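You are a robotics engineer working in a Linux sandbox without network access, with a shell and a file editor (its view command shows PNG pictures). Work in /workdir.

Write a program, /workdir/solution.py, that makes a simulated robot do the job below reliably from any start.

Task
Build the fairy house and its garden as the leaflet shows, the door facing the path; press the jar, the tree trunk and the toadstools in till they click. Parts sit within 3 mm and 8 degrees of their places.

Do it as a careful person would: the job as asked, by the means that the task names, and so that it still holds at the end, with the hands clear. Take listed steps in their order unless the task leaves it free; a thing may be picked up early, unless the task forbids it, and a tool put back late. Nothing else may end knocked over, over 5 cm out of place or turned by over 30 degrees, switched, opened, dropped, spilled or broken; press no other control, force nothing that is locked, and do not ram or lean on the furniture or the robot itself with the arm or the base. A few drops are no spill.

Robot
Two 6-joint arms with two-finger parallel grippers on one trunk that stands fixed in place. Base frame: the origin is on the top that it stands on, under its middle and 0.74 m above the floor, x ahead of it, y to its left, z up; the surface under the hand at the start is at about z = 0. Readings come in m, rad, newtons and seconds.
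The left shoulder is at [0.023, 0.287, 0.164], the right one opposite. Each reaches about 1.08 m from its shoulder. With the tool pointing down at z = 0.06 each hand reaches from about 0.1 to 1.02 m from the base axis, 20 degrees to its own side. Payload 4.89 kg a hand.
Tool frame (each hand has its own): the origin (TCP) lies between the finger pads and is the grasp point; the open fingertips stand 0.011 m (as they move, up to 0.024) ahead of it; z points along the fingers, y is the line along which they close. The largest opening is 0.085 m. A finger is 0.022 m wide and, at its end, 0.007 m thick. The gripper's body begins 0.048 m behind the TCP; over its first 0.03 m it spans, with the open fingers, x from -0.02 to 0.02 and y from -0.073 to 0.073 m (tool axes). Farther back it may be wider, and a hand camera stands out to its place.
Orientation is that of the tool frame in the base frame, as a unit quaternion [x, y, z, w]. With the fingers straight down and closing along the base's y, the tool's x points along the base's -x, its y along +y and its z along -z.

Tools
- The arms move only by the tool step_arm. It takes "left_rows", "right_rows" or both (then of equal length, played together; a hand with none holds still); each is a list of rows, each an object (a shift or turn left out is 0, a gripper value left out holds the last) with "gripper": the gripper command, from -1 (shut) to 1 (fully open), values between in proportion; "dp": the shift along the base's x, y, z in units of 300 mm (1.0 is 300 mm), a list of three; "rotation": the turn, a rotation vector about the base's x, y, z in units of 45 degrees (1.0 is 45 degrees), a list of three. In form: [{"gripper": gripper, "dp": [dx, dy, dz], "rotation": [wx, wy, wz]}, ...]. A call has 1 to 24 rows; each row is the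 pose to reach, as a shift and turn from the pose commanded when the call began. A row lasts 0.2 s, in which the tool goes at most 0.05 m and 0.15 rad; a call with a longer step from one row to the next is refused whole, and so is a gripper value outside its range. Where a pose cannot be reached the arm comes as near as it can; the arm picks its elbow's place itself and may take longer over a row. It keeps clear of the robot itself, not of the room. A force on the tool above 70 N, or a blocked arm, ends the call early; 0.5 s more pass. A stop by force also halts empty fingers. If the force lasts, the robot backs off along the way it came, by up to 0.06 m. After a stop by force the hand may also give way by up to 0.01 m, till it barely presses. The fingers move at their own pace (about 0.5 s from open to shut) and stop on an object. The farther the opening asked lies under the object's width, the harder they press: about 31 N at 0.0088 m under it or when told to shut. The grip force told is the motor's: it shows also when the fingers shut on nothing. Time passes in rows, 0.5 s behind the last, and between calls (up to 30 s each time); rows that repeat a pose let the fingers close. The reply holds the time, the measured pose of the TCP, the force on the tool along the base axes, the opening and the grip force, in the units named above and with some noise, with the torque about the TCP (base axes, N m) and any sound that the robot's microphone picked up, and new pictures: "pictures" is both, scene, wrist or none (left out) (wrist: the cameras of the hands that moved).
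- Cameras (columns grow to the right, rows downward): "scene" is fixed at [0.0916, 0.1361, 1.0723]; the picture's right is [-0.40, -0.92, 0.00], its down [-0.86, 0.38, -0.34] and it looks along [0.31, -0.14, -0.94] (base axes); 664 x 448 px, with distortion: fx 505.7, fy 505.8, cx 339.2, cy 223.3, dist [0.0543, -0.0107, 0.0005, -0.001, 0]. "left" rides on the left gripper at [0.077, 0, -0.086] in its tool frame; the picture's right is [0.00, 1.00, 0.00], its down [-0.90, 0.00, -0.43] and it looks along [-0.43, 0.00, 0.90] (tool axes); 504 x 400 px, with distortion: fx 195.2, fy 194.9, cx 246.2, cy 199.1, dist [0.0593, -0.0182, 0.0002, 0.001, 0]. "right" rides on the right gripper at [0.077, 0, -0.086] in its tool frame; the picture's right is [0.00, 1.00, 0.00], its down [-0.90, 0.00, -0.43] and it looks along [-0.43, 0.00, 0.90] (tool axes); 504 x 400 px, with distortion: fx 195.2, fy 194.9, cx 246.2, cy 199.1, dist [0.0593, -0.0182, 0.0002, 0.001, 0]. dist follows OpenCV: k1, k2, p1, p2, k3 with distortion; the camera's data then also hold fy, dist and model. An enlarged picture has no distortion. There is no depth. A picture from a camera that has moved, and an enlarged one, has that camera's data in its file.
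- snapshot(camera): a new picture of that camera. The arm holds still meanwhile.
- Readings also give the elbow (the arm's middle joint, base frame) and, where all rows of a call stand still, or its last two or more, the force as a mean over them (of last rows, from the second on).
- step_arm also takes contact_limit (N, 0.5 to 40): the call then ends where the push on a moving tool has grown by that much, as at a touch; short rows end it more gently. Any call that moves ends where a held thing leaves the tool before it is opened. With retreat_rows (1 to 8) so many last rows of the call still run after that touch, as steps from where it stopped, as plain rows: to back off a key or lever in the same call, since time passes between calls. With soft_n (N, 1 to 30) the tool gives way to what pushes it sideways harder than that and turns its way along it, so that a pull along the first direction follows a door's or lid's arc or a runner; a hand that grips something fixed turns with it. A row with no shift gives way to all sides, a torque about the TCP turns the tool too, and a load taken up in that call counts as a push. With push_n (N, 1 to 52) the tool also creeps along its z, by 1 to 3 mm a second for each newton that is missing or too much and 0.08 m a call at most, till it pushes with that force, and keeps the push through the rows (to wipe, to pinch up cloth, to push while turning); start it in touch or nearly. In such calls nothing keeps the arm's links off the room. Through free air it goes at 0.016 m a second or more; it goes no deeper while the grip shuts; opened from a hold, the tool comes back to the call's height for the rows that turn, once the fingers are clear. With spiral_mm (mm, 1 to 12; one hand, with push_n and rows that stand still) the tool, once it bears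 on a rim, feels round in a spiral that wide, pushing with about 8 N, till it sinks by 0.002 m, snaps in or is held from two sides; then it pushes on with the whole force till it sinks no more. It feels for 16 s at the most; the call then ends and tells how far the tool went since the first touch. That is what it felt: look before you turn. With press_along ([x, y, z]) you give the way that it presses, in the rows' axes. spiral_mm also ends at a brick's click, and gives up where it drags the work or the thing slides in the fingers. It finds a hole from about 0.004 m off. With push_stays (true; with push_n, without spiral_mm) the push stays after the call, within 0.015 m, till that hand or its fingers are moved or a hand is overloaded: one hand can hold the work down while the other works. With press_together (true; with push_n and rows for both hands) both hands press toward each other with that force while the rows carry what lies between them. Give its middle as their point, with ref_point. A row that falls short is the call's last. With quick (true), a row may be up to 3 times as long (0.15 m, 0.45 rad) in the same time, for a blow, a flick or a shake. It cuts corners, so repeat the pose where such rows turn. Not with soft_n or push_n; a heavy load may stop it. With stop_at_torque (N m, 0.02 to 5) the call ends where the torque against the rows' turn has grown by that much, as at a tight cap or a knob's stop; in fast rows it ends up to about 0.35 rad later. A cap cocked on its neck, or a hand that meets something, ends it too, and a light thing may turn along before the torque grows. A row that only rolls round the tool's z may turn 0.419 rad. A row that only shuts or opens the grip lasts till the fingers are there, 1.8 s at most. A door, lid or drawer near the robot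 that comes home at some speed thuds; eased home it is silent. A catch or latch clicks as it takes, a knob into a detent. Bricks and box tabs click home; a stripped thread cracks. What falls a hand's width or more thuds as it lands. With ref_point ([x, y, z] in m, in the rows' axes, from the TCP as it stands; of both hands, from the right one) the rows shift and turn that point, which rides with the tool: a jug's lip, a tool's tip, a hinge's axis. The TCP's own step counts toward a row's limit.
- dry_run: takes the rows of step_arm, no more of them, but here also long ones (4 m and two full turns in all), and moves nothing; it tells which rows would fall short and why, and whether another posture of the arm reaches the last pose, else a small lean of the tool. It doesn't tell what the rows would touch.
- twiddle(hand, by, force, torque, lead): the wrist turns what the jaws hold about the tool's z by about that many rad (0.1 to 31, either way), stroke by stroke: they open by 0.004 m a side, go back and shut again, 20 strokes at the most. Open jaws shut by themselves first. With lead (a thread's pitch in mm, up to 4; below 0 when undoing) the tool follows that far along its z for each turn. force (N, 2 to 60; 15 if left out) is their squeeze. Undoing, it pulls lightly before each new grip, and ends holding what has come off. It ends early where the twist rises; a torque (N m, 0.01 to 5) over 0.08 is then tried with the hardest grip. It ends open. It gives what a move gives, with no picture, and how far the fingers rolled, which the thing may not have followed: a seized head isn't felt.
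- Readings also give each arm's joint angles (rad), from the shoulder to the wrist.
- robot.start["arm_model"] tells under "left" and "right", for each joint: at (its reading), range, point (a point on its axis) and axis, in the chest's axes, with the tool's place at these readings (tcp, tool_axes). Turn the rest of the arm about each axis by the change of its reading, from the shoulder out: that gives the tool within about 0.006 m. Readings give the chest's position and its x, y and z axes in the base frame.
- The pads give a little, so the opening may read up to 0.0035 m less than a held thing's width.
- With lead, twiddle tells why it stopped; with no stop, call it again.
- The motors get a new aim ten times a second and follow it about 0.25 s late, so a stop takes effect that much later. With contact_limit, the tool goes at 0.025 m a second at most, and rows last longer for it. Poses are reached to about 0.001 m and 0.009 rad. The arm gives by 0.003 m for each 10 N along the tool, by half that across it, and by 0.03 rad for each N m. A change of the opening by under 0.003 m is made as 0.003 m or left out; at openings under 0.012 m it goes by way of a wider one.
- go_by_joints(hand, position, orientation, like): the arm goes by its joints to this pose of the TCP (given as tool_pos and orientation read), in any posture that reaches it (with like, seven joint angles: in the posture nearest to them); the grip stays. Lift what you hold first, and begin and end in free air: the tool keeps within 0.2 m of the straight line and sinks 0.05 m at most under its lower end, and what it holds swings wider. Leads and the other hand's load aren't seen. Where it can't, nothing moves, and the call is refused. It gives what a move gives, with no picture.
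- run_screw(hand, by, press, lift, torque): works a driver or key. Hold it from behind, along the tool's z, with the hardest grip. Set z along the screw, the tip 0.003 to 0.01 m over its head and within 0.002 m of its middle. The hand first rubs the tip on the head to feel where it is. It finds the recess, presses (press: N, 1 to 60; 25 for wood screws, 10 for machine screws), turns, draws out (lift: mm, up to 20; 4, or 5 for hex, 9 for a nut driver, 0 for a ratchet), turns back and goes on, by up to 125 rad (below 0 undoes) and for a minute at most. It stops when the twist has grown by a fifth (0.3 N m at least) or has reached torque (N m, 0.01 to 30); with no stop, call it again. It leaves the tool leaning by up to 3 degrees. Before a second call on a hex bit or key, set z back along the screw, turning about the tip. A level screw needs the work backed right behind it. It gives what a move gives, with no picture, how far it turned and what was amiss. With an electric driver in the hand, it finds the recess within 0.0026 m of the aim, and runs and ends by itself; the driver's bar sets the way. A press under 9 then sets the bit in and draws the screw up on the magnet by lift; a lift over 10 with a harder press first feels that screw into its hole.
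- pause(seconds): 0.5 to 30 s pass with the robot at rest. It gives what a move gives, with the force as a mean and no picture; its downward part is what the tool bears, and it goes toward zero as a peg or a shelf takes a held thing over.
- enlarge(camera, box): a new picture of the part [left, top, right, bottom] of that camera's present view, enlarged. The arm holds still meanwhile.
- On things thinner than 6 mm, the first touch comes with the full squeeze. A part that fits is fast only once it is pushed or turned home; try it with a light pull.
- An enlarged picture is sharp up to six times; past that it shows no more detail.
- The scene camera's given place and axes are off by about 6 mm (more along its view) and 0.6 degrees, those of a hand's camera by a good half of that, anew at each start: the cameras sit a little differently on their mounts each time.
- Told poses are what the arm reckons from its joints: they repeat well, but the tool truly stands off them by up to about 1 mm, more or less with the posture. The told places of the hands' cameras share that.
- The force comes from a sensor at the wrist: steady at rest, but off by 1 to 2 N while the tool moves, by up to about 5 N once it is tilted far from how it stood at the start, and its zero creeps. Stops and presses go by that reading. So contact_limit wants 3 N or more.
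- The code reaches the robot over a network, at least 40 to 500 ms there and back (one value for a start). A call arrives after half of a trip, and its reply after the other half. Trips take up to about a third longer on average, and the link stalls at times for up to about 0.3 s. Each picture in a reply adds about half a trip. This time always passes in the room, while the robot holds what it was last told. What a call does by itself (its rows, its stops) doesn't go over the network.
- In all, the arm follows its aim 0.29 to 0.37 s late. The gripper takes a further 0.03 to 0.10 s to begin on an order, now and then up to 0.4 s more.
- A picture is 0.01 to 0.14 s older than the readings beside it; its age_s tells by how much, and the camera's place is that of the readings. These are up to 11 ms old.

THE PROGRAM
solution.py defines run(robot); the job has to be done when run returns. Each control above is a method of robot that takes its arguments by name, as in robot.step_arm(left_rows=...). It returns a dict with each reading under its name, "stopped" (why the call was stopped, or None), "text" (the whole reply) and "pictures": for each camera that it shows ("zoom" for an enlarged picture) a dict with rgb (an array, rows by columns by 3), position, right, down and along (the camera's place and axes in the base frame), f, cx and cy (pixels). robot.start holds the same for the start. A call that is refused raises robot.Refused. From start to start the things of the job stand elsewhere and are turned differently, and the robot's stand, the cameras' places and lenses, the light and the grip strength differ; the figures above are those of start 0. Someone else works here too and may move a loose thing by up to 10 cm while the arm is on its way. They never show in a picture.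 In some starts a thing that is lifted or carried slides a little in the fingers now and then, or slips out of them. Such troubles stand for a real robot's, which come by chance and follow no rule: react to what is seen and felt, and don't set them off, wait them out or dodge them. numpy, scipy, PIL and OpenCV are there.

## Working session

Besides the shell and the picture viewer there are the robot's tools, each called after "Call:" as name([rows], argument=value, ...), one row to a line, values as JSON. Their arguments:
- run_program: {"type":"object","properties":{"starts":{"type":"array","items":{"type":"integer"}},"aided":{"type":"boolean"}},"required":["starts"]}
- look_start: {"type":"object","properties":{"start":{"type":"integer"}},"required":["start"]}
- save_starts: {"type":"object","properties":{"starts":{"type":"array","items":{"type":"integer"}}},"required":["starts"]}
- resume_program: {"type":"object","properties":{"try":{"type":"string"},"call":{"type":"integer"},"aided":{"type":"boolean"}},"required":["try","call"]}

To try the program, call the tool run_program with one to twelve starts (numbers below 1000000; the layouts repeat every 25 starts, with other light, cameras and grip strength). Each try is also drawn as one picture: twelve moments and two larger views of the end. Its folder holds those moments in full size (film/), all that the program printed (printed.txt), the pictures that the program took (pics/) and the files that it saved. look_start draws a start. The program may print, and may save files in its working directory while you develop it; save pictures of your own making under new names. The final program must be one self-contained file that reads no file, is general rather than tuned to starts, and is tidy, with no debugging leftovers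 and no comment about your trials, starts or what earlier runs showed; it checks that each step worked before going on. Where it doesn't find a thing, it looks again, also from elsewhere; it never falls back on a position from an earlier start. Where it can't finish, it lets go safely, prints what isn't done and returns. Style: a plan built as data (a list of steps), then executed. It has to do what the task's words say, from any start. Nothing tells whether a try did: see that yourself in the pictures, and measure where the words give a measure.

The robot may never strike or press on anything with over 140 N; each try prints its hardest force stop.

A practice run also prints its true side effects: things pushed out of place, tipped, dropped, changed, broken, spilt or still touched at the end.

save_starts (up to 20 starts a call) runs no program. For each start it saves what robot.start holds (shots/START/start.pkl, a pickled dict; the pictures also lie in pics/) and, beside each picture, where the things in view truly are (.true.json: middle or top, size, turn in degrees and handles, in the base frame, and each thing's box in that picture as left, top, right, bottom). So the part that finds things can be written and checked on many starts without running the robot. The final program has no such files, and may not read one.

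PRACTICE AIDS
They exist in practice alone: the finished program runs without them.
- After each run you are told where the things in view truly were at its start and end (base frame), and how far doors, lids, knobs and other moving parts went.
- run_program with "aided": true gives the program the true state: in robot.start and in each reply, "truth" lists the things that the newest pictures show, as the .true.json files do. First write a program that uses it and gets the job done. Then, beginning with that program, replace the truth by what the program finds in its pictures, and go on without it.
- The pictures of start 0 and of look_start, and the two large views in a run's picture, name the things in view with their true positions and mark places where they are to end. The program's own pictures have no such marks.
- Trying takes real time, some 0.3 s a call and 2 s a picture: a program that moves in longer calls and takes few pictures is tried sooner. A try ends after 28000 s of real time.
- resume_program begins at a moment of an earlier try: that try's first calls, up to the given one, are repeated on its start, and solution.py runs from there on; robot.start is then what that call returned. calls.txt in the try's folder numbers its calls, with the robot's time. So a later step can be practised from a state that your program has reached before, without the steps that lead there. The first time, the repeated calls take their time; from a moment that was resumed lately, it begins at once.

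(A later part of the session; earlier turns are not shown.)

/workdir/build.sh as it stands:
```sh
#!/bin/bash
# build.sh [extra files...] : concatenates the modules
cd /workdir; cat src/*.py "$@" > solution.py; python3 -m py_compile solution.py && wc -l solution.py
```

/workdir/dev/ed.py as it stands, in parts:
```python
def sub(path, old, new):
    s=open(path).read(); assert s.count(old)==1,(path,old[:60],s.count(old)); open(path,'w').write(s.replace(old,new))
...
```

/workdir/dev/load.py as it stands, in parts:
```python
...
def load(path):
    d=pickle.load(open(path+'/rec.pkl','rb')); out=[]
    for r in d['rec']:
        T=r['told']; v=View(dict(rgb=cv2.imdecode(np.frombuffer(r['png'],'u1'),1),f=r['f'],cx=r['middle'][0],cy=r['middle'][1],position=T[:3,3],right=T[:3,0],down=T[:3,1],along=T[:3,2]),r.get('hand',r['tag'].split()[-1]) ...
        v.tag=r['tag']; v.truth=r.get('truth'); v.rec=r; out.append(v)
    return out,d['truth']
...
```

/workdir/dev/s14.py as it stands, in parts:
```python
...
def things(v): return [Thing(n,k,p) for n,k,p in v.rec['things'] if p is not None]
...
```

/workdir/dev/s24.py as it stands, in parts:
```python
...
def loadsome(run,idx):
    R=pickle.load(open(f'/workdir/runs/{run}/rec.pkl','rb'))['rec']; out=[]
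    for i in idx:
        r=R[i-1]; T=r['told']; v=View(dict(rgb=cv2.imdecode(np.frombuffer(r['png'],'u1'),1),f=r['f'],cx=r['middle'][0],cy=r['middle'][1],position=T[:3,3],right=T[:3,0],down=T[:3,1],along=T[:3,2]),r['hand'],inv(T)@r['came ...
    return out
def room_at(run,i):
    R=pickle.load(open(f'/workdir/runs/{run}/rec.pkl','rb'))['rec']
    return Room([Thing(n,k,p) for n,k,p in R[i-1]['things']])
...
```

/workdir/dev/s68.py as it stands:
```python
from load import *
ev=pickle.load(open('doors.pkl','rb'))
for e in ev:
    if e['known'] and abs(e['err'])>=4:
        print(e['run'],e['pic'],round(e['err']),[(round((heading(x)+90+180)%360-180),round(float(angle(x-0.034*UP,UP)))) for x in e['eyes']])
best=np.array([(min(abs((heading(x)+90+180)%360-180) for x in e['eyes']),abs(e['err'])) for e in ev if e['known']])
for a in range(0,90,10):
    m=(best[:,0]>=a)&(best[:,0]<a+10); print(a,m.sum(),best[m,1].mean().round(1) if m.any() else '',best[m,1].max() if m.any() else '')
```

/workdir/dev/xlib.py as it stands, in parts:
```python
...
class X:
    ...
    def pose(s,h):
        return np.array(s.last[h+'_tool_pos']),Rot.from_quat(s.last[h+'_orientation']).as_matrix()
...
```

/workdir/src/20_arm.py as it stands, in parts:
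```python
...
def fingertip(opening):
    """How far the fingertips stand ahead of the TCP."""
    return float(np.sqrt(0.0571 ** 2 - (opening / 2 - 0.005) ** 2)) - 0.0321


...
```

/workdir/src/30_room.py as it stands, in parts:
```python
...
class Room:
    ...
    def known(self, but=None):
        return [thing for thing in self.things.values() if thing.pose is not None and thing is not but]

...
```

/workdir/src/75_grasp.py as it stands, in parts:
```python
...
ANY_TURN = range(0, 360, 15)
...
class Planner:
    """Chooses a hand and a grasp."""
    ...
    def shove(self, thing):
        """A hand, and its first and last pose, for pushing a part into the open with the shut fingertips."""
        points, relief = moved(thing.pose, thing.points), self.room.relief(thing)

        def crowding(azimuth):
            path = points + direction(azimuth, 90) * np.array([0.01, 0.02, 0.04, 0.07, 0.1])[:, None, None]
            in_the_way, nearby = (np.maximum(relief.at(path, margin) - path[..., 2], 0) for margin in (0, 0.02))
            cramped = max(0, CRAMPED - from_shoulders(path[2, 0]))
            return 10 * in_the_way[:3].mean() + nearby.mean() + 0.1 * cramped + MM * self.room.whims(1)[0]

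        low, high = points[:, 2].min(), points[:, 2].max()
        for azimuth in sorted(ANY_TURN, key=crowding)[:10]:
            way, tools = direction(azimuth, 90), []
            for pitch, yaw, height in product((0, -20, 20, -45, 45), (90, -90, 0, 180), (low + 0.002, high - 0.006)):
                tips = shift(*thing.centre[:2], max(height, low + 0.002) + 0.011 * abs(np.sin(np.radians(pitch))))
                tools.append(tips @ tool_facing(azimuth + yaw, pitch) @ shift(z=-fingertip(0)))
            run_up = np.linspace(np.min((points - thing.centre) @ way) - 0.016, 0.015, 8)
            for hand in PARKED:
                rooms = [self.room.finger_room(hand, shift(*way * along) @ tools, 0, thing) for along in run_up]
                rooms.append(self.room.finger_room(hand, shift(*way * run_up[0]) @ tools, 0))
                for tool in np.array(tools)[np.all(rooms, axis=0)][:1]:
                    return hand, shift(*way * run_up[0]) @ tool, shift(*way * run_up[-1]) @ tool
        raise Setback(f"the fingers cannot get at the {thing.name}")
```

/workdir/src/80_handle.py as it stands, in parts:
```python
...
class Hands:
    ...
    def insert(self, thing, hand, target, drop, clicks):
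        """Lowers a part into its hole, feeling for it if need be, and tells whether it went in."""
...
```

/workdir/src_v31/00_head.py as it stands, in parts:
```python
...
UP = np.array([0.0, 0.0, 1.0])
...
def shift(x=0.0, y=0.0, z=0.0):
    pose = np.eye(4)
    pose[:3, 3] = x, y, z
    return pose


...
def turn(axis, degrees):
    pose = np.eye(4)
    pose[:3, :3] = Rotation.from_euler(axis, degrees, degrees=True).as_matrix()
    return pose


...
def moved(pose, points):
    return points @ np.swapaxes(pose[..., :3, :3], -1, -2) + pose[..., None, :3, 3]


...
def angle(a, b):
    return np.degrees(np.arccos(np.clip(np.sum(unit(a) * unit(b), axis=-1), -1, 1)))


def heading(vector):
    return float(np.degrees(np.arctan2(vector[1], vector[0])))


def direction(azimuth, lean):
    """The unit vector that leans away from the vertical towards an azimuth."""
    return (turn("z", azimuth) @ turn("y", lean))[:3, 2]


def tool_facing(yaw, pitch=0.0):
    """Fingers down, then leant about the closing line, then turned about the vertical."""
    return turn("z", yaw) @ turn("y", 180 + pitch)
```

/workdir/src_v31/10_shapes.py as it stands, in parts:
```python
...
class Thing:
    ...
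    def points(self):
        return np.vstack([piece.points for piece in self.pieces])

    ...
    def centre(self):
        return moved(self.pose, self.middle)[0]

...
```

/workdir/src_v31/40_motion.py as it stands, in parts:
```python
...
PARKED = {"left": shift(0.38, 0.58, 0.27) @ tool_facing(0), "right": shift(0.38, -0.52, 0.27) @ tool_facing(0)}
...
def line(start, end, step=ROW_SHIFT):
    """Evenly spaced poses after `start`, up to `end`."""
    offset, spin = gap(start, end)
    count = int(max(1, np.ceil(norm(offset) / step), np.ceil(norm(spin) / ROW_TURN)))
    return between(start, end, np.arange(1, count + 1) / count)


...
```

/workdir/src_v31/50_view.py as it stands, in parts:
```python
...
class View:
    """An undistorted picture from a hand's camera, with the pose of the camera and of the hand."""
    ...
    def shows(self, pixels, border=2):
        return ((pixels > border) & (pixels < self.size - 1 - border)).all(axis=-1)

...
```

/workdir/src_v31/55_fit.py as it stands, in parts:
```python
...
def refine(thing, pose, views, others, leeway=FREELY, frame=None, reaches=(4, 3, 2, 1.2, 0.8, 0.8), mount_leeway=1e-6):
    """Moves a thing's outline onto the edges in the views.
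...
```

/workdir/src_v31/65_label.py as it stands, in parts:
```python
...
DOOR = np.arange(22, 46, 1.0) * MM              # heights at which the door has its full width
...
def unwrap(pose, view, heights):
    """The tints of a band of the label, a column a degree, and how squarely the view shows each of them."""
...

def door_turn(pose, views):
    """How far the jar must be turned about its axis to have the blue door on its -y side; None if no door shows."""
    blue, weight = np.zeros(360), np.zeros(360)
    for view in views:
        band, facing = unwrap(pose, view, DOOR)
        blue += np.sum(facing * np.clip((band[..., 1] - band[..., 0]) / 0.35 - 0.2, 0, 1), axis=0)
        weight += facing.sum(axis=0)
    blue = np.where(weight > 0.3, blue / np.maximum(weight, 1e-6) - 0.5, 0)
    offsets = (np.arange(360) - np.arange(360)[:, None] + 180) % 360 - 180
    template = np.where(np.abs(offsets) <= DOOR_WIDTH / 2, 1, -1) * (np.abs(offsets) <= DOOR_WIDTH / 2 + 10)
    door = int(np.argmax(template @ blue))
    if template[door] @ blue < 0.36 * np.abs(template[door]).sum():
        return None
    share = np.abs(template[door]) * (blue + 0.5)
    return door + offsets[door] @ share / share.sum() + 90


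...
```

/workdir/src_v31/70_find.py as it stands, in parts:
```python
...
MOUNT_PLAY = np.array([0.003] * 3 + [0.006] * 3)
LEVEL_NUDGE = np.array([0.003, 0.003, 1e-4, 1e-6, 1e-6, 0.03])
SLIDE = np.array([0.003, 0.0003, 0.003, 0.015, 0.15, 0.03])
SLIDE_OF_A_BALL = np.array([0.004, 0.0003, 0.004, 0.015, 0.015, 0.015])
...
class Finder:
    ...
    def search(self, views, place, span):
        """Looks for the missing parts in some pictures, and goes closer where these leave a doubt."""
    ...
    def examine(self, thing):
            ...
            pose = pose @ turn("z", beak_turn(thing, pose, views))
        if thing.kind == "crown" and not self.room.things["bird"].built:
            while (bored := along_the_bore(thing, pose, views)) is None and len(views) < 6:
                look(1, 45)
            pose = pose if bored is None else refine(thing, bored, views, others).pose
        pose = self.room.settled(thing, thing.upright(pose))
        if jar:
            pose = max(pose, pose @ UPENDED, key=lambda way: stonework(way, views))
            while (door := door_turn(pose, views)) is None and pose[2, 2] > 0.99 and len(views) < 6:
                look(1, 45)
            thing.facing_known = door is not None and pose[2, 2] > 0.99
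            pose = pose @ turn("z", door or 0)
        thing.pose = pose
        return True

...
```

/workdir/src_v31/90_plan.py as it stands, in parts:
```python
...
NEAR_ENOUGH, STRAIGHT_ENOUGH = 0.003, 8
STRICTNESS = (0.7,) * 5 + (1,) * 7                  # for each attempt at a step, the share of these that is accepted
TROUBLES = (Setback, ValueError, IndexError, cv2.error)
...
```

```bash
cd /workdir/dev; python3 s68.py; cat > s69.py <<'EOF'
from load import *
import pickle
ev=pickle.load(open('doors.pkl','rb'))
offsets = (np.arange(360) - np.arange(360)[:, None] + 180) % 360 - 180
def est(e,power=1,thr=0.3,W=46,mode='centroid',fmin=0.0):
    blue,weight=np.zeros(360),np.zeros(360)
    for b,f in zip(e['blue'],e['facing']):
        b=b.astype(float); f=np.maximum(f.astype(float)-fmin,0)
        blue+=np.sum(f**power*b,axis=0); weight+=(f**power).sum(0)
    w0=sum(np.maximum(f.astype(float)-fmin,0).sum(0) for f in e['facing'])
    blue=np.where(w0>thr,blue/np.maximum(weight,1e-9)-0.5,0)
    template=np.where(np.abs(offsets)<=W/2,1,-1)*(np.abs(offsets)<=W/2+10)
    sc=template@blue
    door=int(np.argmax(sc))
    if sc[door]<0.36*np.abs(template[door]).sum(): return None
    share=np.abs(template[door])*(blue+0.5)
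    if mode=='peak': return door-270
    if mode=='centroid': return door+offsets[door]@share/share.sum()-270
    if mode=='seen':
        share=share*(w0>thr)
        return door+offsets[door]@share/share.sum()-270
if __name__=='__main__':
  for kw in [dict(),dict(power=2),dict(power=3),dict(mode='peak'),dict(mode='seen'),dict(mode='peak',power=2),dict(thr=2),dict(thr=4),dict(thr=2,mode='peak'),dict(thr=4,mode='peak'),dict(fmin=.1),dict(fmin=.2)]:
    r=[est(e,**kw) for e in ev]; ok=np.array([x for x in r if x is not None])
    print(kw,len(ok),'of',len(r),'mean',ok.mean().round(2),'rms',ok.std().round(2),'>=3',(abs(ok)>=3).sum(),'>=4',(abs(ok)>=4).sum(),'max',abs(ok).max().round(1))
EOF
python3 s69.py
```

```text
024_start28 32 -6 [(125, 43), (-143, 43), (-22, 14), (36, 44)]
024_start35 46 -5 [(131, 44), (42, 45)]
024_start77 38 7 [(172, 44), (-70, 44), (48, 13), (110, 43), (-128, 44), (-40, 44)]
026_start39 32 4 [(-29, 26), (-119, 44)]
028_start53 31 -5 [(131, 45), (-114, 12), (43, 44)]
028_start53 36 4 [(-126, 43), (-35, 44)]
028_start53 45 4 [(5, 26), (-116, 44)]
030_start103 40 7 [(-123, 44), (-32, 45)]
030_start108 39 4 [(-119, 44), (-31, 44)]
030_start66 45 -5 [(29, 26), (121, 44)]
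037_start128 32 -8 [(125, 43), (-143, 44), (-53, 14), (36, 44)]
037_start133 40 4 [(-120, 44), (-31, 44)]
037_start135 39 -9 [(93, 44), (155, 44), (-23, 13), (34, 44)]
037_start138 38 -4 [(-178, 26), (59, 45), (-89, 45), (-29, 44)]
0 64 0.8 4.0
10 15 0.7 2.0
20 52 1.2 9.0
30 39 1.5 8.0
40 4 2.8 5.0
50 1 1.0 1.0
60 0  
70 0  
80 0  
{} 174 of 183 mean -0.13 rms 1.91 >=3 16 >=4 10 max 9.3
{'power': 2} 174 of 183 mean -0.11 rms 1.91 >=3 16 >=4 10 max 9.2
{'power': 3} 174 of 183 mean -0.1 rms 1.9 >=3 16 >=4 10 max 9.2
{'mode': 'peak'} 174 of 183 mean -1.2 rms 1.72 >=3 41 >=4 8 max 6
{'mode': 'seen'} 174 of 183 mean -0.13 rms 1.41 >=3 10 >=4 4 max 7.1
{'mode': 'peak', 'power': 2} 174 of 183 mean -1.25 rms 1.7 >=3 42 >=4 9 max 6
{'thr': 2} 160 of 183 mean -0.05 rms 1.99 >=3 15 >=4 11 max 8.2
{'thr': 4} 129 of 183 mean -0.23 rms 2.1 >=3 20 >=4 16 max 5.5
{'thr': 2, 'mode': 'peak'} 160 of 183 mean -1.04 rms 1.7 >=3 31 >=4 7 max 6
{'thr': 4, 'mode': 'peak'} 129 of 183 mean -0.76 rms 1.77 >=3 25 >=4 3 max 4
{'fmin': 0.1} 153 of 183 mean 0.08 rms 1.97 >=3 21 >=4 10 max 7.1
{'fmin': 0.2} 108 of 183 mean -0.52 rms 2.06 >=3 20 >=4 13 max 6.4
```

```bash
cd /workdir/dev; cat > s70.py <<'EOF'
from s69 import *
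rows=[]
for e in ev:
    r=est(e)
    if r is not None and abs(r)>=4:
        for b,f,x in zip(e['blue'],e['facing'],e['eyes']):
            az=(heading(x)+90+180)%360-180
            if abs(az)>70: continue
            b=b.astype(float)[::-1,210:331]; f=f.astype(float)[::-1,210:331]
            im=np.dstack([b*255*(f>0)+60*(f<=0),b*255*(f>0),b*255*(f>0)]).astype('u1')
            im=cv2.resize(im,None,fx=4,fy=3,interpolation=cv2.INTER_NEAREST)
            for c in (247,293): cv2.line(im,((c-210)*4+2,0),((c-210)*4+2,72),(0,0,255),1)
            cv2.putText(im,f"{e['run']} {r:.0f} az{az:.0f} l{float(angle(x-0.034*UP,UP)):.0f}",(2,12),0,0.4,(0,255,0),1)
            rows.append(np.vstack([im,np.full((3,im.shape[1],3),128,'u1')]))
while len(rows)%2: rows.append(rows[0]*0)
cv2.imwrite('a.png',np.hstack([np.vstack(rows[:len(rows)//2]),np.vstack(rows[len(rows)//2:])]))
EOF
python3 s70.py
```

```text
(no output)
```

View /workdir/dev/a.png

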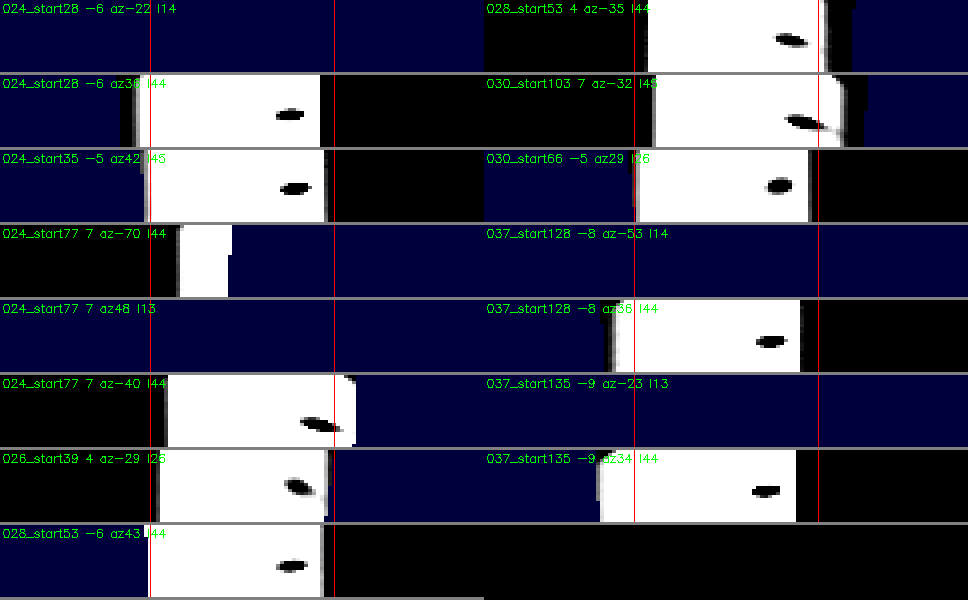

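```bash
cd /workdir; for r in 024_start28 024_start77 030_start103 037_start128 037_start135 028_start53; do echo $r; grep 'examine jar' runs/$r/log.txt | cut -c1-220; done
```

```text
024_start28
 177.6 examine jar pic 27 0.63 [516.4, 275.1, 29.0] tilt 90 dir -131 yaw -41 False | err [-0.6, 0.1, 1.0] true tilt 90 yaw -40.0
 225.3 examine jar pic 32 0.69 [194.7, 39.7, 39.2] tilt 0 dir -161 yaw -12 True | err [-0.3, 0.7, 0.2] true tilt 0 yaw -6.0
 272.8 examine jar pic 37 0.64 [424.9, 101.4, 60.5] tilt 0 dir -177 yaw -82 True | err [-0.1, 1.4, -0.5] true tilt 0 yaw -84.0
 309.1 examine jar pic 43 0.56 [423.5, 101.7, 61.0] tilt 0 dir 19 yaw -92 True | err [-0.5, 1.7, -0.0] true tilt 0 yaw -92.0
024_start77
 172.0 examine jar pic 28 0.52 [456.9, 116.4, 38.8] tilt 180 dir 24 yaw 2 False | err [-1.1, -0.6, -0.2] true tilt 180 yaw -76.0
 222.6 examine jar pic 31 0.60 [181.1, 105.3, 29.2] tilt 90 dir 150 yaw -123 False | err [1.1, 0.3, 1.2] true tilt 90 yaw -120.0
 275.5 examine jar pic 38 0.58 [180.9, 59.1, 39.4] tilt 0 dir 167 yaw -74 True | err [0.9, 0.1, 0.4] true tilt 0 yaw -81.0
 317.6 examine jar pic 43 0.62 [374.6, 0.4, 62.4] tilt 0 dir -13 yaw -96 True | err [-0.4, 0.4, 1.4] true tilt 0 yaw -98.0
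 350.2 examine jar pic 49 0.58 [374.8, 0.5, 61.0] tilt 0 dir 30 yaw -95 True | err [-0.2, 0.5, 0.0] true tilt 0 yaw -95.0
030_start103
 172.0 examine jar pic 28 0.53 [517.0, 274.4, 29.0] tilt 90 dir -130 yaw -40 False | err [0.0, -0.6, 1.0] true tilt 90 yaw -40.0
 224.1 examine jar pic 35 0.62 [195.7, 39.2, 38.4] tilt 0 dir -125 yaw 4 True | err [-0.3, 0.2, -0.6] true tilt 0 yaw 7.0
 267.7 examine jar pic 40 0.63 [425.8, 101.3, 62.3] tilt 0 dir -121 yaw -80 True | err [0.8, 1.3, 1.3] true tilt 0 yaw -87.0
 299.8 examine jar pic 46 0.56 [425.1, 99.3, 61.1] tilt 0 dir -128 yaw -90 True | err [0.1, 0.3, 0.1] true tilt 0 yaw -90.0
 325.5 examine jar pic 48 0.61 [426.2, 100.5, 62.2] tilt 0 dir -124 yaw -87 True | err [1.2, 1.5, 1.2] true tilt 0 yaw -90.0
037_start128
 164.2 examine jar pic 27 0.58 [517.1, 274.4, 29.1] tilt 90 dir -131 yaw -40 False | err [0.1, -0.6, 1.1] true tilt 90 yaw -40.0
 207.0 examine jar pic 32 0.70 [194.8, 40.2, 39.0] tilt 0 dir -159 yaw -14 True | err [-0.2, 0.2, -0.0] true tilt 0 yaw -6.0
 248.6 examine jar pic 37 0.63 [424.5, 100.4, 61.2] tilt 0 dir 10 yaw -81 True | err [-0.5, 0.4, 0.2] true tilt 0 yaw -83.0
 279.7 examine jar pic 43 0.57 [424.0, 99.6, 61.2] tilt 0 dir 29 yaw -92 True | err [-1.0, 0.6, 0.2] true tilt 0 yaw -92.0
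 303.5 examine jar pic 45 0.60 [425.2, 101.0, 62.4] tilt 0 dir -129 yaw -89 True | err [0.2, 2.0, 1.4] true tilt 0 yaw -92.0
037_start135
 163.6 examine jar pic 27 0.71 [400.7, 92.5, 38.3] tilt 89 dir -180 yaw 90 False | err [0.7, -1.5, 0.3] true tilt 90 yaw -90.0
 211.6 examine jar pic 34 0.69 [179.6, 7.8, 39.0] tilt 0 dir -5 yaw 149 False | err [-0.4, -0.2, 0.0] true tilt 0 yaw -6.0
 254.1 examine jar pic 39 0.66 [180.3, -34.9, 39.7] tilt 0 dir -104 yaw -14 True | err [0.3, 0.1, 0.7] true tilt 0 yaw -5.0
 305.2 examine jar pic 46 0.61 [374.6, -49.8, 62.2] tilt 0 dir -100 yaw -82 True | err [-0.4, 0.2, 1.2] true tilt 0 yaw -82.0
 348.9 examine jar pic 54 0.62 [374.7, -50.0, 62.1] tilt 0 dir -118 yaw -84 True | err [-0.3, 0.0, 1.1] true tilt 0 yaw -84.0
028_start53
 163.1 examine jar pic 27 0.63 [516.7, 274.6, 29.2] tilt 90 dir -131 yaw -41 False | err [-0.3, -0.4, 1.2] true tilt 90 yaw -40.0
 201.8 examine jar pic 31 0.53 [191.8, 34.8, 37.8] tilt 0 dir -150 yaw 14 True | err [0.8, 0.8, -1.2] true tilt 0 yaw 19.0
 246.6 examine jar pic 36 0.62 [425.7, 100.9, 61.3] tilt 0 dir -172 yaw -80 True | err [0.7, 0.9, 0.3] true tilt 0 yaw -84.0
 283.6 examine jar pic 43 0.57 [425.9, 100.2, 60.7] tilt 0 dir -142 yaw -95 True | err [0.9, 0.2, -0.3] true tilt 0 yaw -94.0
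 312.4 examine jar pic 45 0.60 [426.4, 101.6, 61.7] tilt 0 dir -117 yaw -90 True | err [1.4, 1.6, 0.7] true tilt 0 yaw -94.0
```

```bash
cd /workdir; cat src/55_fit.py; sed -n 1,171p src/10_shapes.py | grep -n -i -A8 'jar'
```

```text
# ---------------------------------------------------------------- fitting shapes to pictures

Stroke = namedtuple("Stroke", "depth piece points own")
Fit = namedtuple("Fit", "pose mount support hidden")
FREELY = np.array([0.01, 0.01, 0.01, 0.3, 0.3, 0.3])
FLATLY = np.array([0.01, 0.01, 1e-6, 1e-6, 1e-6, 0.1])


def strokes(view, pieces, pose, own, others=()):
    """The pieces to be painted: not glass, not those sunk into other things, and no prints that face away."""
    found, depth = [], None
    for piece in pieces:
        middle = moved(pose, piece.middle)[0]
        if piece.faces is None:
            sunk = any(host.faces is None and host.size > piece.size and host.contains(local)
                       for other in others if norm(other.centre - middle) < other.radius
                       for local in moved(inv(other.pose), middle) for host in other.pieces)
            depth = None if sunk or piece.colour == "glass" else 9.0 if piece.size > 0.15 else norm(middle - view.eye)
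        if depth is not None and (piece.faces is None or unit(view.eye - middle) @ pose[:3, :3] @ piece.faces > 0.3):
            found.append(Stroke(depth, piece, moved(pose, piece.points), own))
    return found


def surroundings(view, others):
    """The strokes for the hand and for the other things in a view."""
    near = [other for other in others if angle(ray := other.centre - view.eye, view.ray(view.size / 2))
            < view.spread + 70 * other.radius / norm(ray)]
    found = strokes(view, gripper(round(view.opening, 3)).pieces, view.tool, False)
    for other in near:
        found += strokes(view, other.pieces, other.pose, False, set(near) - {other})
    return found


def paint(layers, project, size):
    """Paints strokes from far to near; gives the image of their numbers (-1 for none) and their outlines."""
    layers = sorted(layers, key=lambda stroke: -stroke.depth)
    image, hulls = np.full(size[::-1], -1, np.int16), []
    for number, stroke in enumerate(layers):
        pixels = np.clip(project(stroke.points), -2e4, 2e4)
        hulls.append(cv2.convexHull(pixels.astype(np.float32), returnPoints=False)[:, 0])
        cv2.fillConvexPoly(image, np.rint(pixels[hulls[-1]] * 16).astype(np.int32), number, shift=4)
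    return layers, image, hulls


def outline(layers, view):
    """Points on the visible outlines of a thing's own strokes, their outward normals and their colours."""
    layers, image, hulls = paint(layers, view.project, view.size)
    colours = np.array([stroke.piece.colour for stroke in layers] + ["none"])
    points, normals, inks = [np.zeros((0, 3))], [np.zeros((0, 2))], [colours[:0]]
    for number, (stroke, hull) in enumerate(zip(layers, hulls)):
        if not stroke.own or len(hull) < 3:
            continue
        corners = stroke.points[np.r_[hull, hull[0]]]
        sides = np.diff(view.project(corners), axis=0)
        run = np.r_[0, np.cumsum(norm(sides, axis=1))]
        stations = np.linspace(0, run[-1], int(min(run[-1] / 4 + 4, 400)), endpoint=False)
        along = np.interp(stations, run, np.arange(len(run)))
        index = along.astype(int)
        spots = corners[index] + (along - index)[:, None] * (corners[index + 1] - corners[index])
        outward, pixels = unit(sides[index] @ [[0, -1], [1, 0]]), view.project(spots)
        inner, outer = (image[tuple(np.clip(np.rint(pixels + reach * outward), 0, view.size - 1).astype(int).T[::-1])]
                        for reach in (-1.2, 2))
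        seen = view.shows(pixels) & (inner == number) & (outer < number) & (colours[outer] != stroke.piece.colour)
        points.append(spots[seen])
        normals.append(outward[seen])
        inks.append(colours[inner[seen]])
    return np.vstack(points), np.vstack(normals), np.concatenate(inks)


def find_edges(view, pixels, normals, inks, reach):
    """How far along its normal the picture's edge lies from each outline pixel, and how clear that edge is."""
    steps = np.linspace(-1, 1, 2 * int(min(reach + 3, 24)) + 1) * (reach + 3)
    track = (pixels[:, None] + steps[:, None] * normals[:, None]).astype(np.float32)
    profile = cv2.remap(view.smooth, track, None, cv2.INTER_LINEAR, borderMode=cv2.BORDER_REPLICATE)
    slope = norm(np.gradient(profile @ OPPONENT, axis=1), axis=-1) / (profile.mean(axis=(1, 2))[:, None] + 25)
    own = view.likeness(profile)[np.arange(len(inks)), :, [COLOUR_INDEX[ink] for ink in inks]]
    wide = np.pad(own, ((0, 0), (3, 3)), mode="edge")
    worth = slope * (0.25 + np.maximum(wide[:, :-6] - wide[:, 6:], -0.2)) * np.exp(-0.5 * (steps / reach * 1.3) ** 2)
    worth[:, 1:-1] *= (slope[:, 1:-1] >= slope[:, :-2]) & (slope[:, 1:-1] >= slope[:, 2:])
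    best, rows = worth[:, 1:-1].argmax(axis=1) + 1, np.arange(len(pixels))
    before, peak, after = (slope[rows, best + k] for k in (-1, 0, 1))
    fraction = np.clip(0.5 * (before - after) / np.minimum(before - 2 * peak + after, -1e-9), -0.5, 0.5)
    return steps[best] + fraction * (steps[1] - steps[0]), np.clip(worth[rows, best] / 0.02, 0, 1)


def refine(thing, pose, views, others, leeway=FREELY, frame=None, reaches=(4, 3, 2, 1.2, 0.8, 0.8), mount_leeway=1e-6):
    """Moves a thing's outline onto the edges in the views.

    `leeway` is how far it may be expected to shift along and turn about the axes of `frame`;
    `mount_leeway` is the same for the camera on its mount.  Gives the pose, the mount's change,
    the share of the outline that has a clear edge under it, and whether hardly any outline shows.
    """
    frame = shift(*moved(pose, thing.middle)[0]) if frame is None else frame
    stiffness = np.r_[leeway, np.broadcast_to(mount_leeway, 6)] ** -2.0
    change, start, cameras, support, weights = np.zeros(12), pose, [view.camera for view in views], 0.0, []
    settings = [surroundings(view, others) for view in views]
    for reach in reaches:
        rows, misses, weights, scales = [], [], [], []
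        for view, setting in zip(views, settings):
            points, normals, inks = outline(setting + strokes(view, thing.pieces, pose, True, others), view)
            if len(points) == 0:
                continue
            local = moved(inv(view.camera), points)
            density = view.focal / local[:, 2]
            miss, clear = find_edges(view, view.project(points), normals, inks, max(reach * MM * density.mean(), 2.0))
            pull = np.c_[normals, -np.sum(normals * local[:, :2], axis=1) / local[:, 2]]
            framed = pull @ view.camera[:3, :3].T @ frame[:3, :3]
            rows.append(np.c_[framed, np.cross(moved(inv(frame), points), framed), -pull, -np.cross(local, pull)])
            misses.append(miss / density)
            weights.append(clear)
            scales.append(np.maximum(0.3 * reach * MM, 0.6 / density))
        if not rows:
            break
        rows, misses, weights, scales = map(np.concatenate, (rows, misses, weights, scales))
        step = np.zeros(12)
        for _ in range(6):
            trusted = rows.T * (weights / (1 + ((misses - rows @ step) / scales) ** 2) / (3 * scales) ** 2)
            step = np.linalg.solve(trusted @ rows + np.diag(stiffness), trusted @ misses - stiffness * change)
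        change += step
        support = float(np.sum(weights * (np.abs(misses - rows @ step) < 2 * scales)) / max(len(weights), 40))
        pose = frame @ twist(change[:6]) @ inv(frame) @ start
        for view, camera in zip(views, cameras):
            view.camera = camera @ twist(change[6:])
    return Fit(pose, twist(change[6:]), support, len(weights) < 25)


108:    "jar": [lathe("cream", (29, 15), (29, 75.5)), spot("white", 29, 75.5), spot("white", 29, 15, faces=-UP),
109-            lathe("glass", (25, 0), (25, 15)), lathe("glass", (29, 75.5), (27, 78))],
110-    "yellow toadstool": toadstool("yellow"),
111-    "red toadstool": toadstool("red"),
112-    "trunk": [peg(4), lathe("bark", (8.5, 11), (6.5, 51)), lathe("peg", (3, 51), (3, 70), (2.2, 71))],
113-    "crown": [lathe("leaf", *arc(21.4, 22.9, 19, -56, 56)), spot("dark", 3.4, 38), spot("dark", 3.4, 0, faces=-UP)],
114-    "bird": [peg(3), lathe("blue", (4.8, 11), (7.3, 14), (8.15, 18), (7.2, 22), (4.8, 25.2)),
115-             lathe("blue", *arc(5.55, 5.55, 28.5), at=(0, -1.9)), TAIL,
116-             solid("yellow", [(0, -11.7, 28.7)] + [(x, -7.1, 28.7 + z) for x, z in 1.7 * circle(8)])],
```

```bash
cd /workdir/dev; cat s24.py | head -40; cat > s71.py <<'EOF'
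from s24 import *
import glob,re,sys
ev=[]
jar=Thing('jar','jar')
part=int(sys.argv[1])
for f in sorted(glob.glob('/workdir/runs/0[2-3]*_start*/log.txt'))[part::2]:
    run=f.split('/')[3]
    if int(run[:3])<24: continue
    ms=[m for l in open(f) if (m:=re.search(r'examine jar pic (\d+) .* tilt 0 dir \S+ yaw (\S+) (True|False) .*true tilt 0 yaw (\S+)',l))]
    if not ms: continue
    R=pickle.load(open(f'/workdir/runs/{run}/rec.pkl','rb'))['rec']
    for m in ms:
        pic=int(m[1]); pose=[p for n,k,p in R[pic]['things'] if n=='jar'][0]
        if pose is None: continue
        others=[]
        for n,k,p in R[pic]['things']:
            if n!='jar' and p is not None:
                t=Thing(n,k); t.pose=p; others.append(t)
        idx=[]
        i=pic
        while R[i-1]['tag']=='examine jar' and len(idx)<6 and (not idx or R[i]['t']-R[i-1]['t']<25): idx.insert(0,i); i-=1
        V=[]
        for i in idx:
            r=R[i-1]; T=r['told']; v=View(dict(rgb=cv2.imdecode(np.frombuffer(r['png'],'u1'),1),f=r['f'],cx=r['middle'][0],cy=r['middle'][1],position=T[:3,3],right=T[:3,0],down=T[:3,1],along=T[:3,2]),r['hand'],inv(T)@r['camera'],r['tool'],r['opening']); V.append(v)
        true=pose@turn('z',float(m[4])-heading(pose[:3,0]))
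        own=[refine(jar,true,[v],others,LEVEL_NUDGE).pose for v in V]
        bands=[unwrap(p,v,DOOR) for p,v in zip(own,V)]
        ev.append(dict(run=run,pic=pic,err=(float(m[2])-float(m[4])+180)%360-180,known=m[3]=='True',eyes=[moved(inv(true),v.eye)[0] for v in V],hands=[v.hand for v in V],
            nudges=[(inv(true)@p)[:3,3] for p in own],
            blue=[np.clip((b[...,1]-b[...,0])/0.35-0.2,0,1).astype('f2') for b,f_ in bands],facing=[f_.astype('f2') for b,f_ in bands]))
pickle.dump(ev,open(f'doors2_{part}.pkl','wb')); print(len(ev))
EOF
export OPENBLAS_NUM_THREADS=1; time (python3 s71.py 0 & python3 s71.py 1; wait)
```

```text
from load import *
def loadsome(run,idx):
    R=pickle.load(open(f'/workdir/runs/{run}/rec.pkl','rb'))['rec']; out=[]
    for i in idx:
        r=R[i-1]; T=r['told']; v=View(dict(rgb=cv2.imdecode(np.frombuffer(r['png'],'u1'),1),f=r['f'],cx=r['middle'][0],cy=r['middle'][1],position=T[:3,3],right=T[:3,0],down=T[:3,1],along=T[:3,2]),r['hand'],inv(T)@r['camera'],r['tool'],r['opening']); v.rec=r; v.truth=r['truth']; out.append(v)
    return out
def room_at(run,i):
    R=pickle.load(open(f'/workdir/runs/{run}/rec.pkl','rb'))['rec']
    return Room([Thing(n,k,p) for n,k,p in R[i-1]['things']])
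if __name__=='__main__':
  ims=[]
  for run,idx in (('016_start2',(84,85)),('016_start2',(90,91)),('016_start13',(103,104))):
    V=loadsome(run,idx); room=room_at(run,idx[-1]+1); th=room.things['bird']; others=room.known(th); res=[]
    for roll in range(0,360,15):
        f=refine(th,th.pose@turn('z',roll),V,others,FREELY,reaches=np.geomspace(3,.8,7)); sc=agreement(th,f.pose,V,others)
        res.append((sc+.6*f.support,sc,f.support,heading(f.pose[2,:3]),f.pose))
    print(run,[t['yaw'] for t in V[-1].truth if 'bird' in t['name']],' '.join('%.2f/%.2f/%.0f'%r[1:4] for r in sorted(res,key=lambda r:-r[0])[:9]))
    best=max(res,key=lambda r:r[0])[-1]
    for v in V: ims.append(draw(v,th,best,others,(255,0,0),k=2)[200:600,300:700])
  montage(ims,3)
87
96
real	0m24.238s
user	0m39.737s
sys	0m2.567s
```

```bash
cd /workdir/dev; cat > s72.py <<'EOF'
from s69 import *
ev2=pickle.load(open('doors2_0.pkl','rb'))+pickle.load(open('doors2_1.pkl','rb'))
for kw in [dict(),dict(mode='seen'),dict(mode='seen',power=2),dict(mode='peak')]:
    r=[est(e,**kw) for e in ev2]; ok=np.array([x for x in r if x is not None])
    print(kw,len(ok),'of',len(r),'mean',ok.mean().round(2),'rms',ok.std().round(2),'>=3',(abs(ok)>=3).sum(),'>=4',(abs(ok)>=4).sum(),'max',abs(ok).max().round(1))
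for e in ev2:
    r=est(e,mode='seen')
    if r is not None and abs(r)>=2.5 or abs(e['err'])>=5 and e['known']:
        print(e['run'],e['pic'],round(e['err']),None if r is None else round(r,1),[(h[0],round((heading(x)+90+180)%360-180),round(float(angle(x-0.034*UP,UP))),(n[:2]*1000).round(1).tolist()) for x,h,n in zip(e['eyes'],e['hands'],e['nudges']) if abs((heading(x)+90+180)%360-180)<70])
EOF
python3 s72.py
```

```text
{} 177 of 183 mean -0.24 rms 0.89 >=3 5 >=4 3 max 5.4
{'mode': 'seen'} 177 of 183 mean -0.24 rms 0.51 >=3 0 >=4 0 max 2.8
{'mode': 'seen', 'power': 2} 177 of 183 mean -0.24 rms 0.51 >=3 0 >=4 0 max 2.8
{'mode': 'peak'} 177 of 183 mean -1.54 rms 1.09 >=3 17 >=4 0 max 3
024_start35 46 -5 -0.4 [('l', 42, 45, [0.5, -0.8])]
024_start42 48 -1 -2.8 [('l', -40, 26, [-0.2, -0.9])]
028_start53 31 -5 -1.3 [('l', 43, 44, [0.5, -0.4])]
024_start28 32 -6 -1.2 [('l', -22, 14, [-0.3, -0.1]), ('l', 36, 44, [0.2, -1.2])]
024_start77 38 7 -0.6 [('l', -70, 44, [-0.4, -1.4]), ('l', 48, 13, [0.2, -0.9]), ('l', -40, 44, [-0.5, -2.1])]
030_start103 40 7 -0.4 [('l', -32, 45, [0.2, -2.3])]
030_start66 45 -5 -0.3 [('r', 29, 26, [0.0, -0.3])]
037_start128 32 -8 -1.2 [('l', -53, 14, [-0.4, -0.7]), ('l', 36, 44, [0.2, -1.6])]
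037_start135 39 -9 -0.4 [('l', -23, 13, [-1.0, -0.2]), ('l', 34, 44, [-0.9, -1.6])]
```

```bash
cd /workdir; python3 - <<'EOF'
import sys; sys.path.insert(0,'dev')
from ed import *
sub('src/65_label.py','''def door_turn(pose, views):
    """How far the jar must be turned about its axis to have the blue door on its -y side; None if no door shows."""
    blue, weight = np.zeros(360), np.zeros(360)
    for view in views:
        band, facing = unwrap(pose, view, DOOR)
''','''def door_turn(jar, pose, views, others):
    """How far the jar must be turned about its axis to have the blue door on its -y side; None if no door shows.

    In each view the door is measured against the jar's outline in that same view.
    """
    blue, weight = np.zeros(360), np.zeros(360)
    for view in views:
        band, facing = unwrap(refine(jar, pose, [view], others, LEVEL_NUDGE).pose, view, DOOR)
''')
sub('src/65_label.py','''    blue = np.where(weight > 0.3, blue / np.maximum(weight, 1e-6) - 0.5, 0)
''','''    seen = weight > 0.3
    blue = seen * (blue / np.maximum(weight, 1e-6) - 0.5)
''')
sub('src/65_label.py','''    share = np.abs(template[door]) * (blue + 0.5)
''','''    share = seen * np.abs(template[door]) * (blue + 0.5)
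''')
sub('src/70_find.py','''(door := door_turn(pose, views))''','''(door := door_turn(thing, pose, views, others))''')
sub('src/70_find.py','''LEVEL_NUDGE = np.array([0.003, 0.003, 1e-4, 1e-6, 1e-6, 0.03])
''','')
sub('src/55_fit.py','''FLATLY = np.array([0.01, 0.01, 1e-6, 1e-6, 1e-6, 0.1])
''','''FLATLY = np.array([0.01, 0.01, 1e-6, 1e-6, 1e-6, 0.1])
LEVEL_NUDGE = np.array([0.003, 0.003, 1e-4, 1e-6, 1e-6, 0.03])
''')
sub('src/90_plan.py','(0.7,) * 5 + (1,) * 7 ','(0.7,) * 5 + (1,) * 11')
sub('src/75_grasp.py','''        low, high = points[:, 2].min(), points[:, 2].max()
        for azimuth in sorted(ANY_TURN, key=crowding)[:10]:
            way, tools = direction(azimuth, 90), []
            for pitch, yaw, height in product((0, -20, 20, -45, 45), (90, -90, 0, 180), (low + 0.002, high - 0.006)):
                tips = shift(*thing.centre[:2], max(height, low + 0.002) + 0.011 * abs(np.sin(np.radians(pitch))))
                tools.append(tips @ tool_facing(azimuth + yaw, pitch) @ shift(z=-fingertip(0)))
''','''        low = points[:, 2].min() + 0.002
        high = max(low, points[:, 2].max() - 0.006)
        summit = points[points[:, 2] >= high].mean(axis=0) - thing.centre
        for azimuth in sorted(ANY_TURN, key=crowding)[:10]:
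            way, tools = direction(azimuth, 90), []
            aims = [(thing.centre, low), (thing.centre + summit - way * (summit @ way), high)]
            for pitch, yaw, (aim, height) in product((0, -20, 20, -45, 45), (90, -90, 0, 180), aims):
                tips = shift(*aim[:2], height + 0.011 * abs(np.sin(np.radians(pitch))))
                tools.append(tips @ tool_facing(azimuth + yaw, pitch) @ shift(z=-fingertip(0)))
''')
EOF
grep -n "STRICTNESS =" src/90_plan.py; awk 'length>120 {print FILENAME": "FNR}' src/*.py; grep -n "door_turn" -r dev/*.py | head; cat dev/fake.py | head -150
```

```text
25:STRICTNESS = (0.7,) * 5 + (1,) * 11                 # for each attempt at a step, the share of these that is accepted
dev/fake.py:20:        S.door_turn=lambda pose,views: heading((inv(pose)@s.jar.pose)[:3,0])
dev/s8.py:10:            d=door_turn(p,th.views)
# kinematic stand-in for the robot with a flat-colour renderer: checks the program's logic only
import pickle,numpy as np,cv2,sys
sys.path.insert(0,'/workdir')
import solution as S
from solution import *
NAMES={v:k for k,v in KINDS.items()}; NAMES['yellow toadstool']='toadstool'
def rgb_of(c):
    if c=='hand': return np.array([25,25,28.])
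    r,b,l=MEANS[COLOUR_INDEX[c]]; g=l+4.85-(r+b)/3
    return np.clip(np.exp([g+r,g,g+b])-8,0,255)
def world(n):
    for s,sup,out,m in pickle.load(open('/workdir/dev/fits.pkl','rb')):
        if s==n: return [Thing(k,k,p) for k,p in sup]+[Thing(k,k,p) for i,sc,k,p,tp,dt in out if p is not None]
class Fake:
    class Refused(Exception): pass
    def __init__(s,n):
        s.start=pickle.load(open(f'/workdir/shots/{n}/start.pkl','rb')); s.r=dict(s.start); s.calls=0; s.things=world(n); s.held=None
        s.rng=np.random.default_rng(0); s.jar=[t for t in s.things if t.kind=='jar'][0]
        S.stonework=lambda pose,views: pose[:3,2]@s.jar.pose[:3,2]
        S.door_turn=lambda pose,views: heading((inv(pose)@s.jar.pose)[:3,0])
    def tool(s,h):
        T=shift(*s.r[h+'_tool_pos']); T[:3,:3]=Rotation.from_quat(s.r[h+'_orientation']).as_matrix(); return T
    def step_arm(s,**k):
        s.r=dict(s.r); s.calls+=1; s.r['stopped']=None; s.r['text']=''
        for h in('left','right'):
            rows=k.get(h+'_rows')
            if not rows: continue
            assert len(rows)<=24
            p=np.zeros(3);R=Rotation.identity(); g=None
            for r in rows:
                p1=np.array(r.get('dp',[0,0,0]))*0.3;R1=Rotation.from_rotvec(np.array(r.get('rotation',[0,0,0]))*np.pi/4)
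                assert np.linalg.norm(p1-p)<0.0501 and (R1*R.inv()).magnitude()<0.1501,(np.linalg.norm(p1-p),(R1*R.inv()).magnitude())
                p,R=p1,R1
                if 'gripper' in r: g=(r['gripper']+1)*0.0425
            s.r[h+'_tool_pos']=list(np.array(s.r[h+'_tool_pos'])+p); s.r[h+'_orientation']=list((R*Rotation.from_quat(s.r[h+'_orientation'])).as_quat()); s.r['t']+=0.2*len(rows)+0.7
            T=s.tool(h)
            if s.held and s.held[0]==h: s.held[1].pose=T@s.held[2]
            if g is not None:
                old=s.r[h+'_width']; s.r[h+'_width']=g; s.r[h+'_gripper_force']=25.0
                if g>old: s.held=None
                else:
                    tip=fingertip(old); P=np.stack(np.meshgrid(np.arange(-.011,.0111,.002),np.arange(-old/2,old/2,.0003),np.arange(tip-.035,tip,.002)),-1).reshape(-1,3)
                    for t in s.things:
                        if t.kind in SUPPORTS or norm(t.centre-T[:3,3])>0.08: continue
                        L=moved(inv(t.pose)@T,P); m=np.any([pc.contains(L) for pc in t.pieces if pc.faces is None],axis=0)
                        if m.any() and np.ptp(P[m,1])>g:
                            t.pose=T@shift(y=-(P[m,1].max()+P[m,1].min())/2)@inv(T)@t.pose; s.r[h+'_width']=np.ptp(P[m,1]); s.held=(h,t,inv(T)@t.pose); break
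            if 'contact_limit' in k and s.held and s.held[1].pose[2,2]>.99 and abs(s.held[1].pose[2,3]-{'jar':.022,'trunk':.011,'red toadstool':.011,'yellow toadstool':.011}.get(s.held[1].kind,9))<.003: s.r['text']='heard: snap'
        return s.r
    def enlarge(s,camera,box):
        s.r['t']+=0.5
        T=s.tool(camera); C=T@CAMERA; L=s.start['pictures'][camera]; k=504/(box[2]-box[0])
        pic=dict(rgb=np.full((400,504,3),128,'u1'),f=L['f']*k,cx=(L['cx']-box[0])*k,cy=(L['cy']-box[1])*k,position=C[:3,3],right=C[:3,0],down=C[:3,1],along=C[:3,2])
        v=View(pic,camera,np.eye(4),T,min(s.r[camera+'_width'],WIDEST))
        layers,im,_=paint(surroundings(v,s.things),lambda p:(v.project(p)+0.5)*2-0.5,v.size*2)
        pal=np.array([rgb_of(l.piece.colour) for l in layers]+[rgb_of('table')],np.float32)
        pic['rgb']=np.clip(cv2.resize(pal[im],(504,400),interpolation=cv2.INTER_AREA)+s.rng.normal(0,2,(400,504,3)),0,255).astype('u1')
        truth=[dict(name=NAMES[t.kind],centre=t.centre,tilt=round(angle(t.pose[:3,2],UP)),yaw=round(heading(t.pose[:3,0]))) for t in s.things if t.kind in NAMES]
        return {'pictures':{'zoom':pic},'truth':truth}
if __name__=='__main__':
    import os,time
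    for n in map(int,sys.argv[1:]):
        os.makedirs(f'/workdir/dev/fk/{n}',exist_ok=True); os.chdir(f'/workdir/dev/fk/{n}'); S.REC.clear(); r=Fake(n); print('== start',n,len(r.things)); S.run(r); print('calls',r.calls)
```

```bash
cd /workdir; sed -i 's/S.door_turn=lambda pose,views:/S.door_turn=lambda jar,pose,views,others:/' dev/fake.py; ./build.sh; cd dev; cat > s73.py <<'EOF'
from s24 import *
for run,idx,true in (('037_start135',range(36,40),-5),('037_start128',range(29,33),-6),('030_start103',(39,40),-87)):
    V=loadsome(run,idx); room=room_at(run,max(idx)+1); j=room.things['jar']
    d=door_turn(j,j.pose,V,room.known(j)); print(run,true,round(heading((j.pose@turn('z',d))[:3,0]),1))
class A: pass
for run,i in (('037_start133',40),('037_start138',40)):
    room=room_at(run,i); a=A(); a.room=room; a.active='left'; P=Planner(a)
    for t in room.parts:
        if 'toadstool' in t.kind and t.pose is not None:
            try:
                h,s,e=P.shove(t); print(run,t.name,round(float(angle(t.pose[:3,2],UP))),h,(t.centre*1000).round(),(s[:3,3]*1000).round(),(e[:3,3]*1000).round())
            except Setback as x: print(x)
EOF
OPENBLAS_NUM_THREADS=1 python3 s73.py; cd ..; ./build.sh dev/rec.py; cd dev; export OPENBLAS_NUM_THREADS=1; (timeout 500 python3 fake.py 0 > f0.txt 2>&1 & timeout 500 python3 fake.py 13 > f13.txt 2>&1; wait); tail -n 5 f0.txt f13.txt; cd ..; ./build.sh
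```

```text
2082 solution.py
037_start135 -5 -5.4
037_start128 -6 -7.3
030_start103 -87 -87.4
2172 solution.py
==> f0.txt <==
== start 0 19
The fairy house and its garden are built.
134 pictures, t 749.1999999999996 cpu 157
calls 348

==> f13.txt <==
bird: the fingers closed to 19 mm on the bird, which is not as planned; trying again
bird: the fingers closed to 19 mm on the bird, which is not as planned; trying again
The fairy house and its garden are built.
162 pictures, t 932.999999999999 cpu 189
calls 428
2082 solution.py
Traceback (most recent call last):
  File "/workdir/dev/s73.py", line 11, in <module>
    h,s,e=P.shove(t); print(run,t.name,round(float(angle(t.pose[:3,2],UP))),h,(t.centre*1000).round(),(s[:3,3]*1000).round(),(e[:3,3]*1000).round())
          ~~~~~~~^^^
  File "/workdir/solution.py", line 1733, in shove
    rooms = [self.room.finger_room(hand, shift(*way * along) @ tools, 0, thing) for along in run_up]
             ~~~~~~~~~~~~~~~~~~~~~^^^^^^^^^^^^^^^^^^^^^^^^^^^^^^^^^^^^^^^^^^^^^
  File "/workdir/solution.py", line 507, in finger_room
    free[tested] = self.reachable(hand, shift(z=lift) @ tools[tested], spare)
                   ~~~~~~~~~~~~~~^^^^^^^^^^^^^^^^^^^^^^^^^^^^^^^^^^^^^^^^^^^^
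  File "/workdir/solution.py", line 490, in reachable
    good &= apart(np.hstack(body[1:]), self.resting_arm[OTHER[hand]]) > 0.066 + spare
                                       ~~~~~~~~~~~~~~~~^^^^^^^^^^^^^
KeyError: 'right'
```

```bash
cd /workdir/dev; grep -n "resting_arm" ../src/*.py s64.py | head; python3 - <<'EOF'
s=open('s73.py').read()
s=s.replace("room=room_at(run,i); a=A();","room=room_at(run,i); room.resting_arm={h:np.array([[0,9.,0],[0,9.1,0]]) for h in PARKED}; a=A();")
open('s73.py','w').write(s)
EOF
OPENBLAS_NUM_THREADS=1 python3 s73.py
```

```text
../src/30_room.py:58:        self.resting_arm = {}
../src/30_room.py:110:            good &= apart(np.hstack(body[1:]), self.resting_arm[OTHER[hand]]) > 0.066 + spare
../src/30_room.py:154:        return (apart(cone, arm) > 0) & (apart(cone, self.resting_arm[OTHER[hand]]) > 0)
../src/40_motion.py:46:            room.resting_arm[hand] = np.hstack(posture(hand, joints_for(hand, pose[None]))[1])[0]
037_start135 -5 -5.4
037_start128 -6 -7.3
030_start103 -87 -87.4Traceback (most recent call last):
  File "/workdir/dev/s73.py", line 11, in <module>
    h,s,e=P.shove(t); print(run,t.name,round(float(angle(t.pose[:3,2],UP))),h,(t.centre*1000).round(),(s[:3,3]*1000).round(),(e[:3,3]*1000).round())
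          ~~~~~~~^^^
  File "/workdir/solution.py", line 1733, in shove
    rooms = [self.room.finger_room(hand, shift(*way * along) @ tools, 0, thing) for along in run_up]
             ~~~~~~~~~~~~~~~~~~~~~^^^^^^^^^^^^^^^^^^^^^^^^^^^^^^^^^^^^^^^^^^^^^
  File "/workdir/solution.py", line 507, in finger_room
    free[tested] = self.reachable(hand, shift(z=lift) @ tools[tested], spare)
                   ~~~~~~~~~~~~~~^^^^^^^^^^^^^^^^^^^^^^^^^^^^^^^^^^^^^^^^^^^^
  File "/workdir/solution.py", line 490, in reachable
    good &= apart(np.hstack(body[1:]), self.resting_arm[OTHER[hand]]) > 0.066 + spare
            ~~~~~^^^^^^^^^^^^^^^^^^^^^^^^^^^^^^^^^^^^^^^^^^^^^^^^^^^^
  File "/workdir/solution.py", line 349, in apart
    return (between - balls[..., :, None, 3] - others[..., None, :, 3]).min(axis=(-1, -2))
                                               ~~~~~~^^^^^^^^^^^^^^^^^
IndexError: index 3 is out of bounds for axis 1 with size 3
```

```bash
cd /workdir/dev; sed -i 's/\[\[0,9.,0\],\[0,9.1,0\]\]/[[0,9.,0,.01],[0,9.1,0,.01]]/' s73.py; OPENBLAS_NUM_THREADS=1 python3 s73.py; cd ..; tail -n 5 solution.py; grep -c "REC" solution.py
```

```text
037_start135 -5 -5.4
037_start128 -6 -7.3
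030_start103 -87 -87.4
037_start133 yellow toadstool 70 left [ 400. -234.    9.] [ 410. -207.   44.] [ 410. -249.   44.]
037_start133 front red toadstool 73 left [495. -47.  10.] [486. -83.  44.] [499. -32.  44.]
037_start133 back red toadstool 168 left [360.  15.  21.] [390.  10.  61.] [345.  10.  61.]
037_start138 yellow toadstool 3 left [ 389. -227.   28.] [ 390. -198.   68.] [ 390. -242.   68.]
037_start138 front red toadstool 72 left [437. -53.   9.] [473. -59.  44.] [423. -46.  44.]
037_start138 back red toadstool 72 left [ 363. -326.    9.] [ 326. -309.   44.] [ 378. -309.   44.]
    except TROUBLES as trouble:
        print(f"Stopped: {trouble}. Not done:", ", ".join(part.name for part in builder.room.parts if not part.built))
    with suppress(*TROUBLES):
        builder.hands.get_clear()
        builder.arms.park()
0
```

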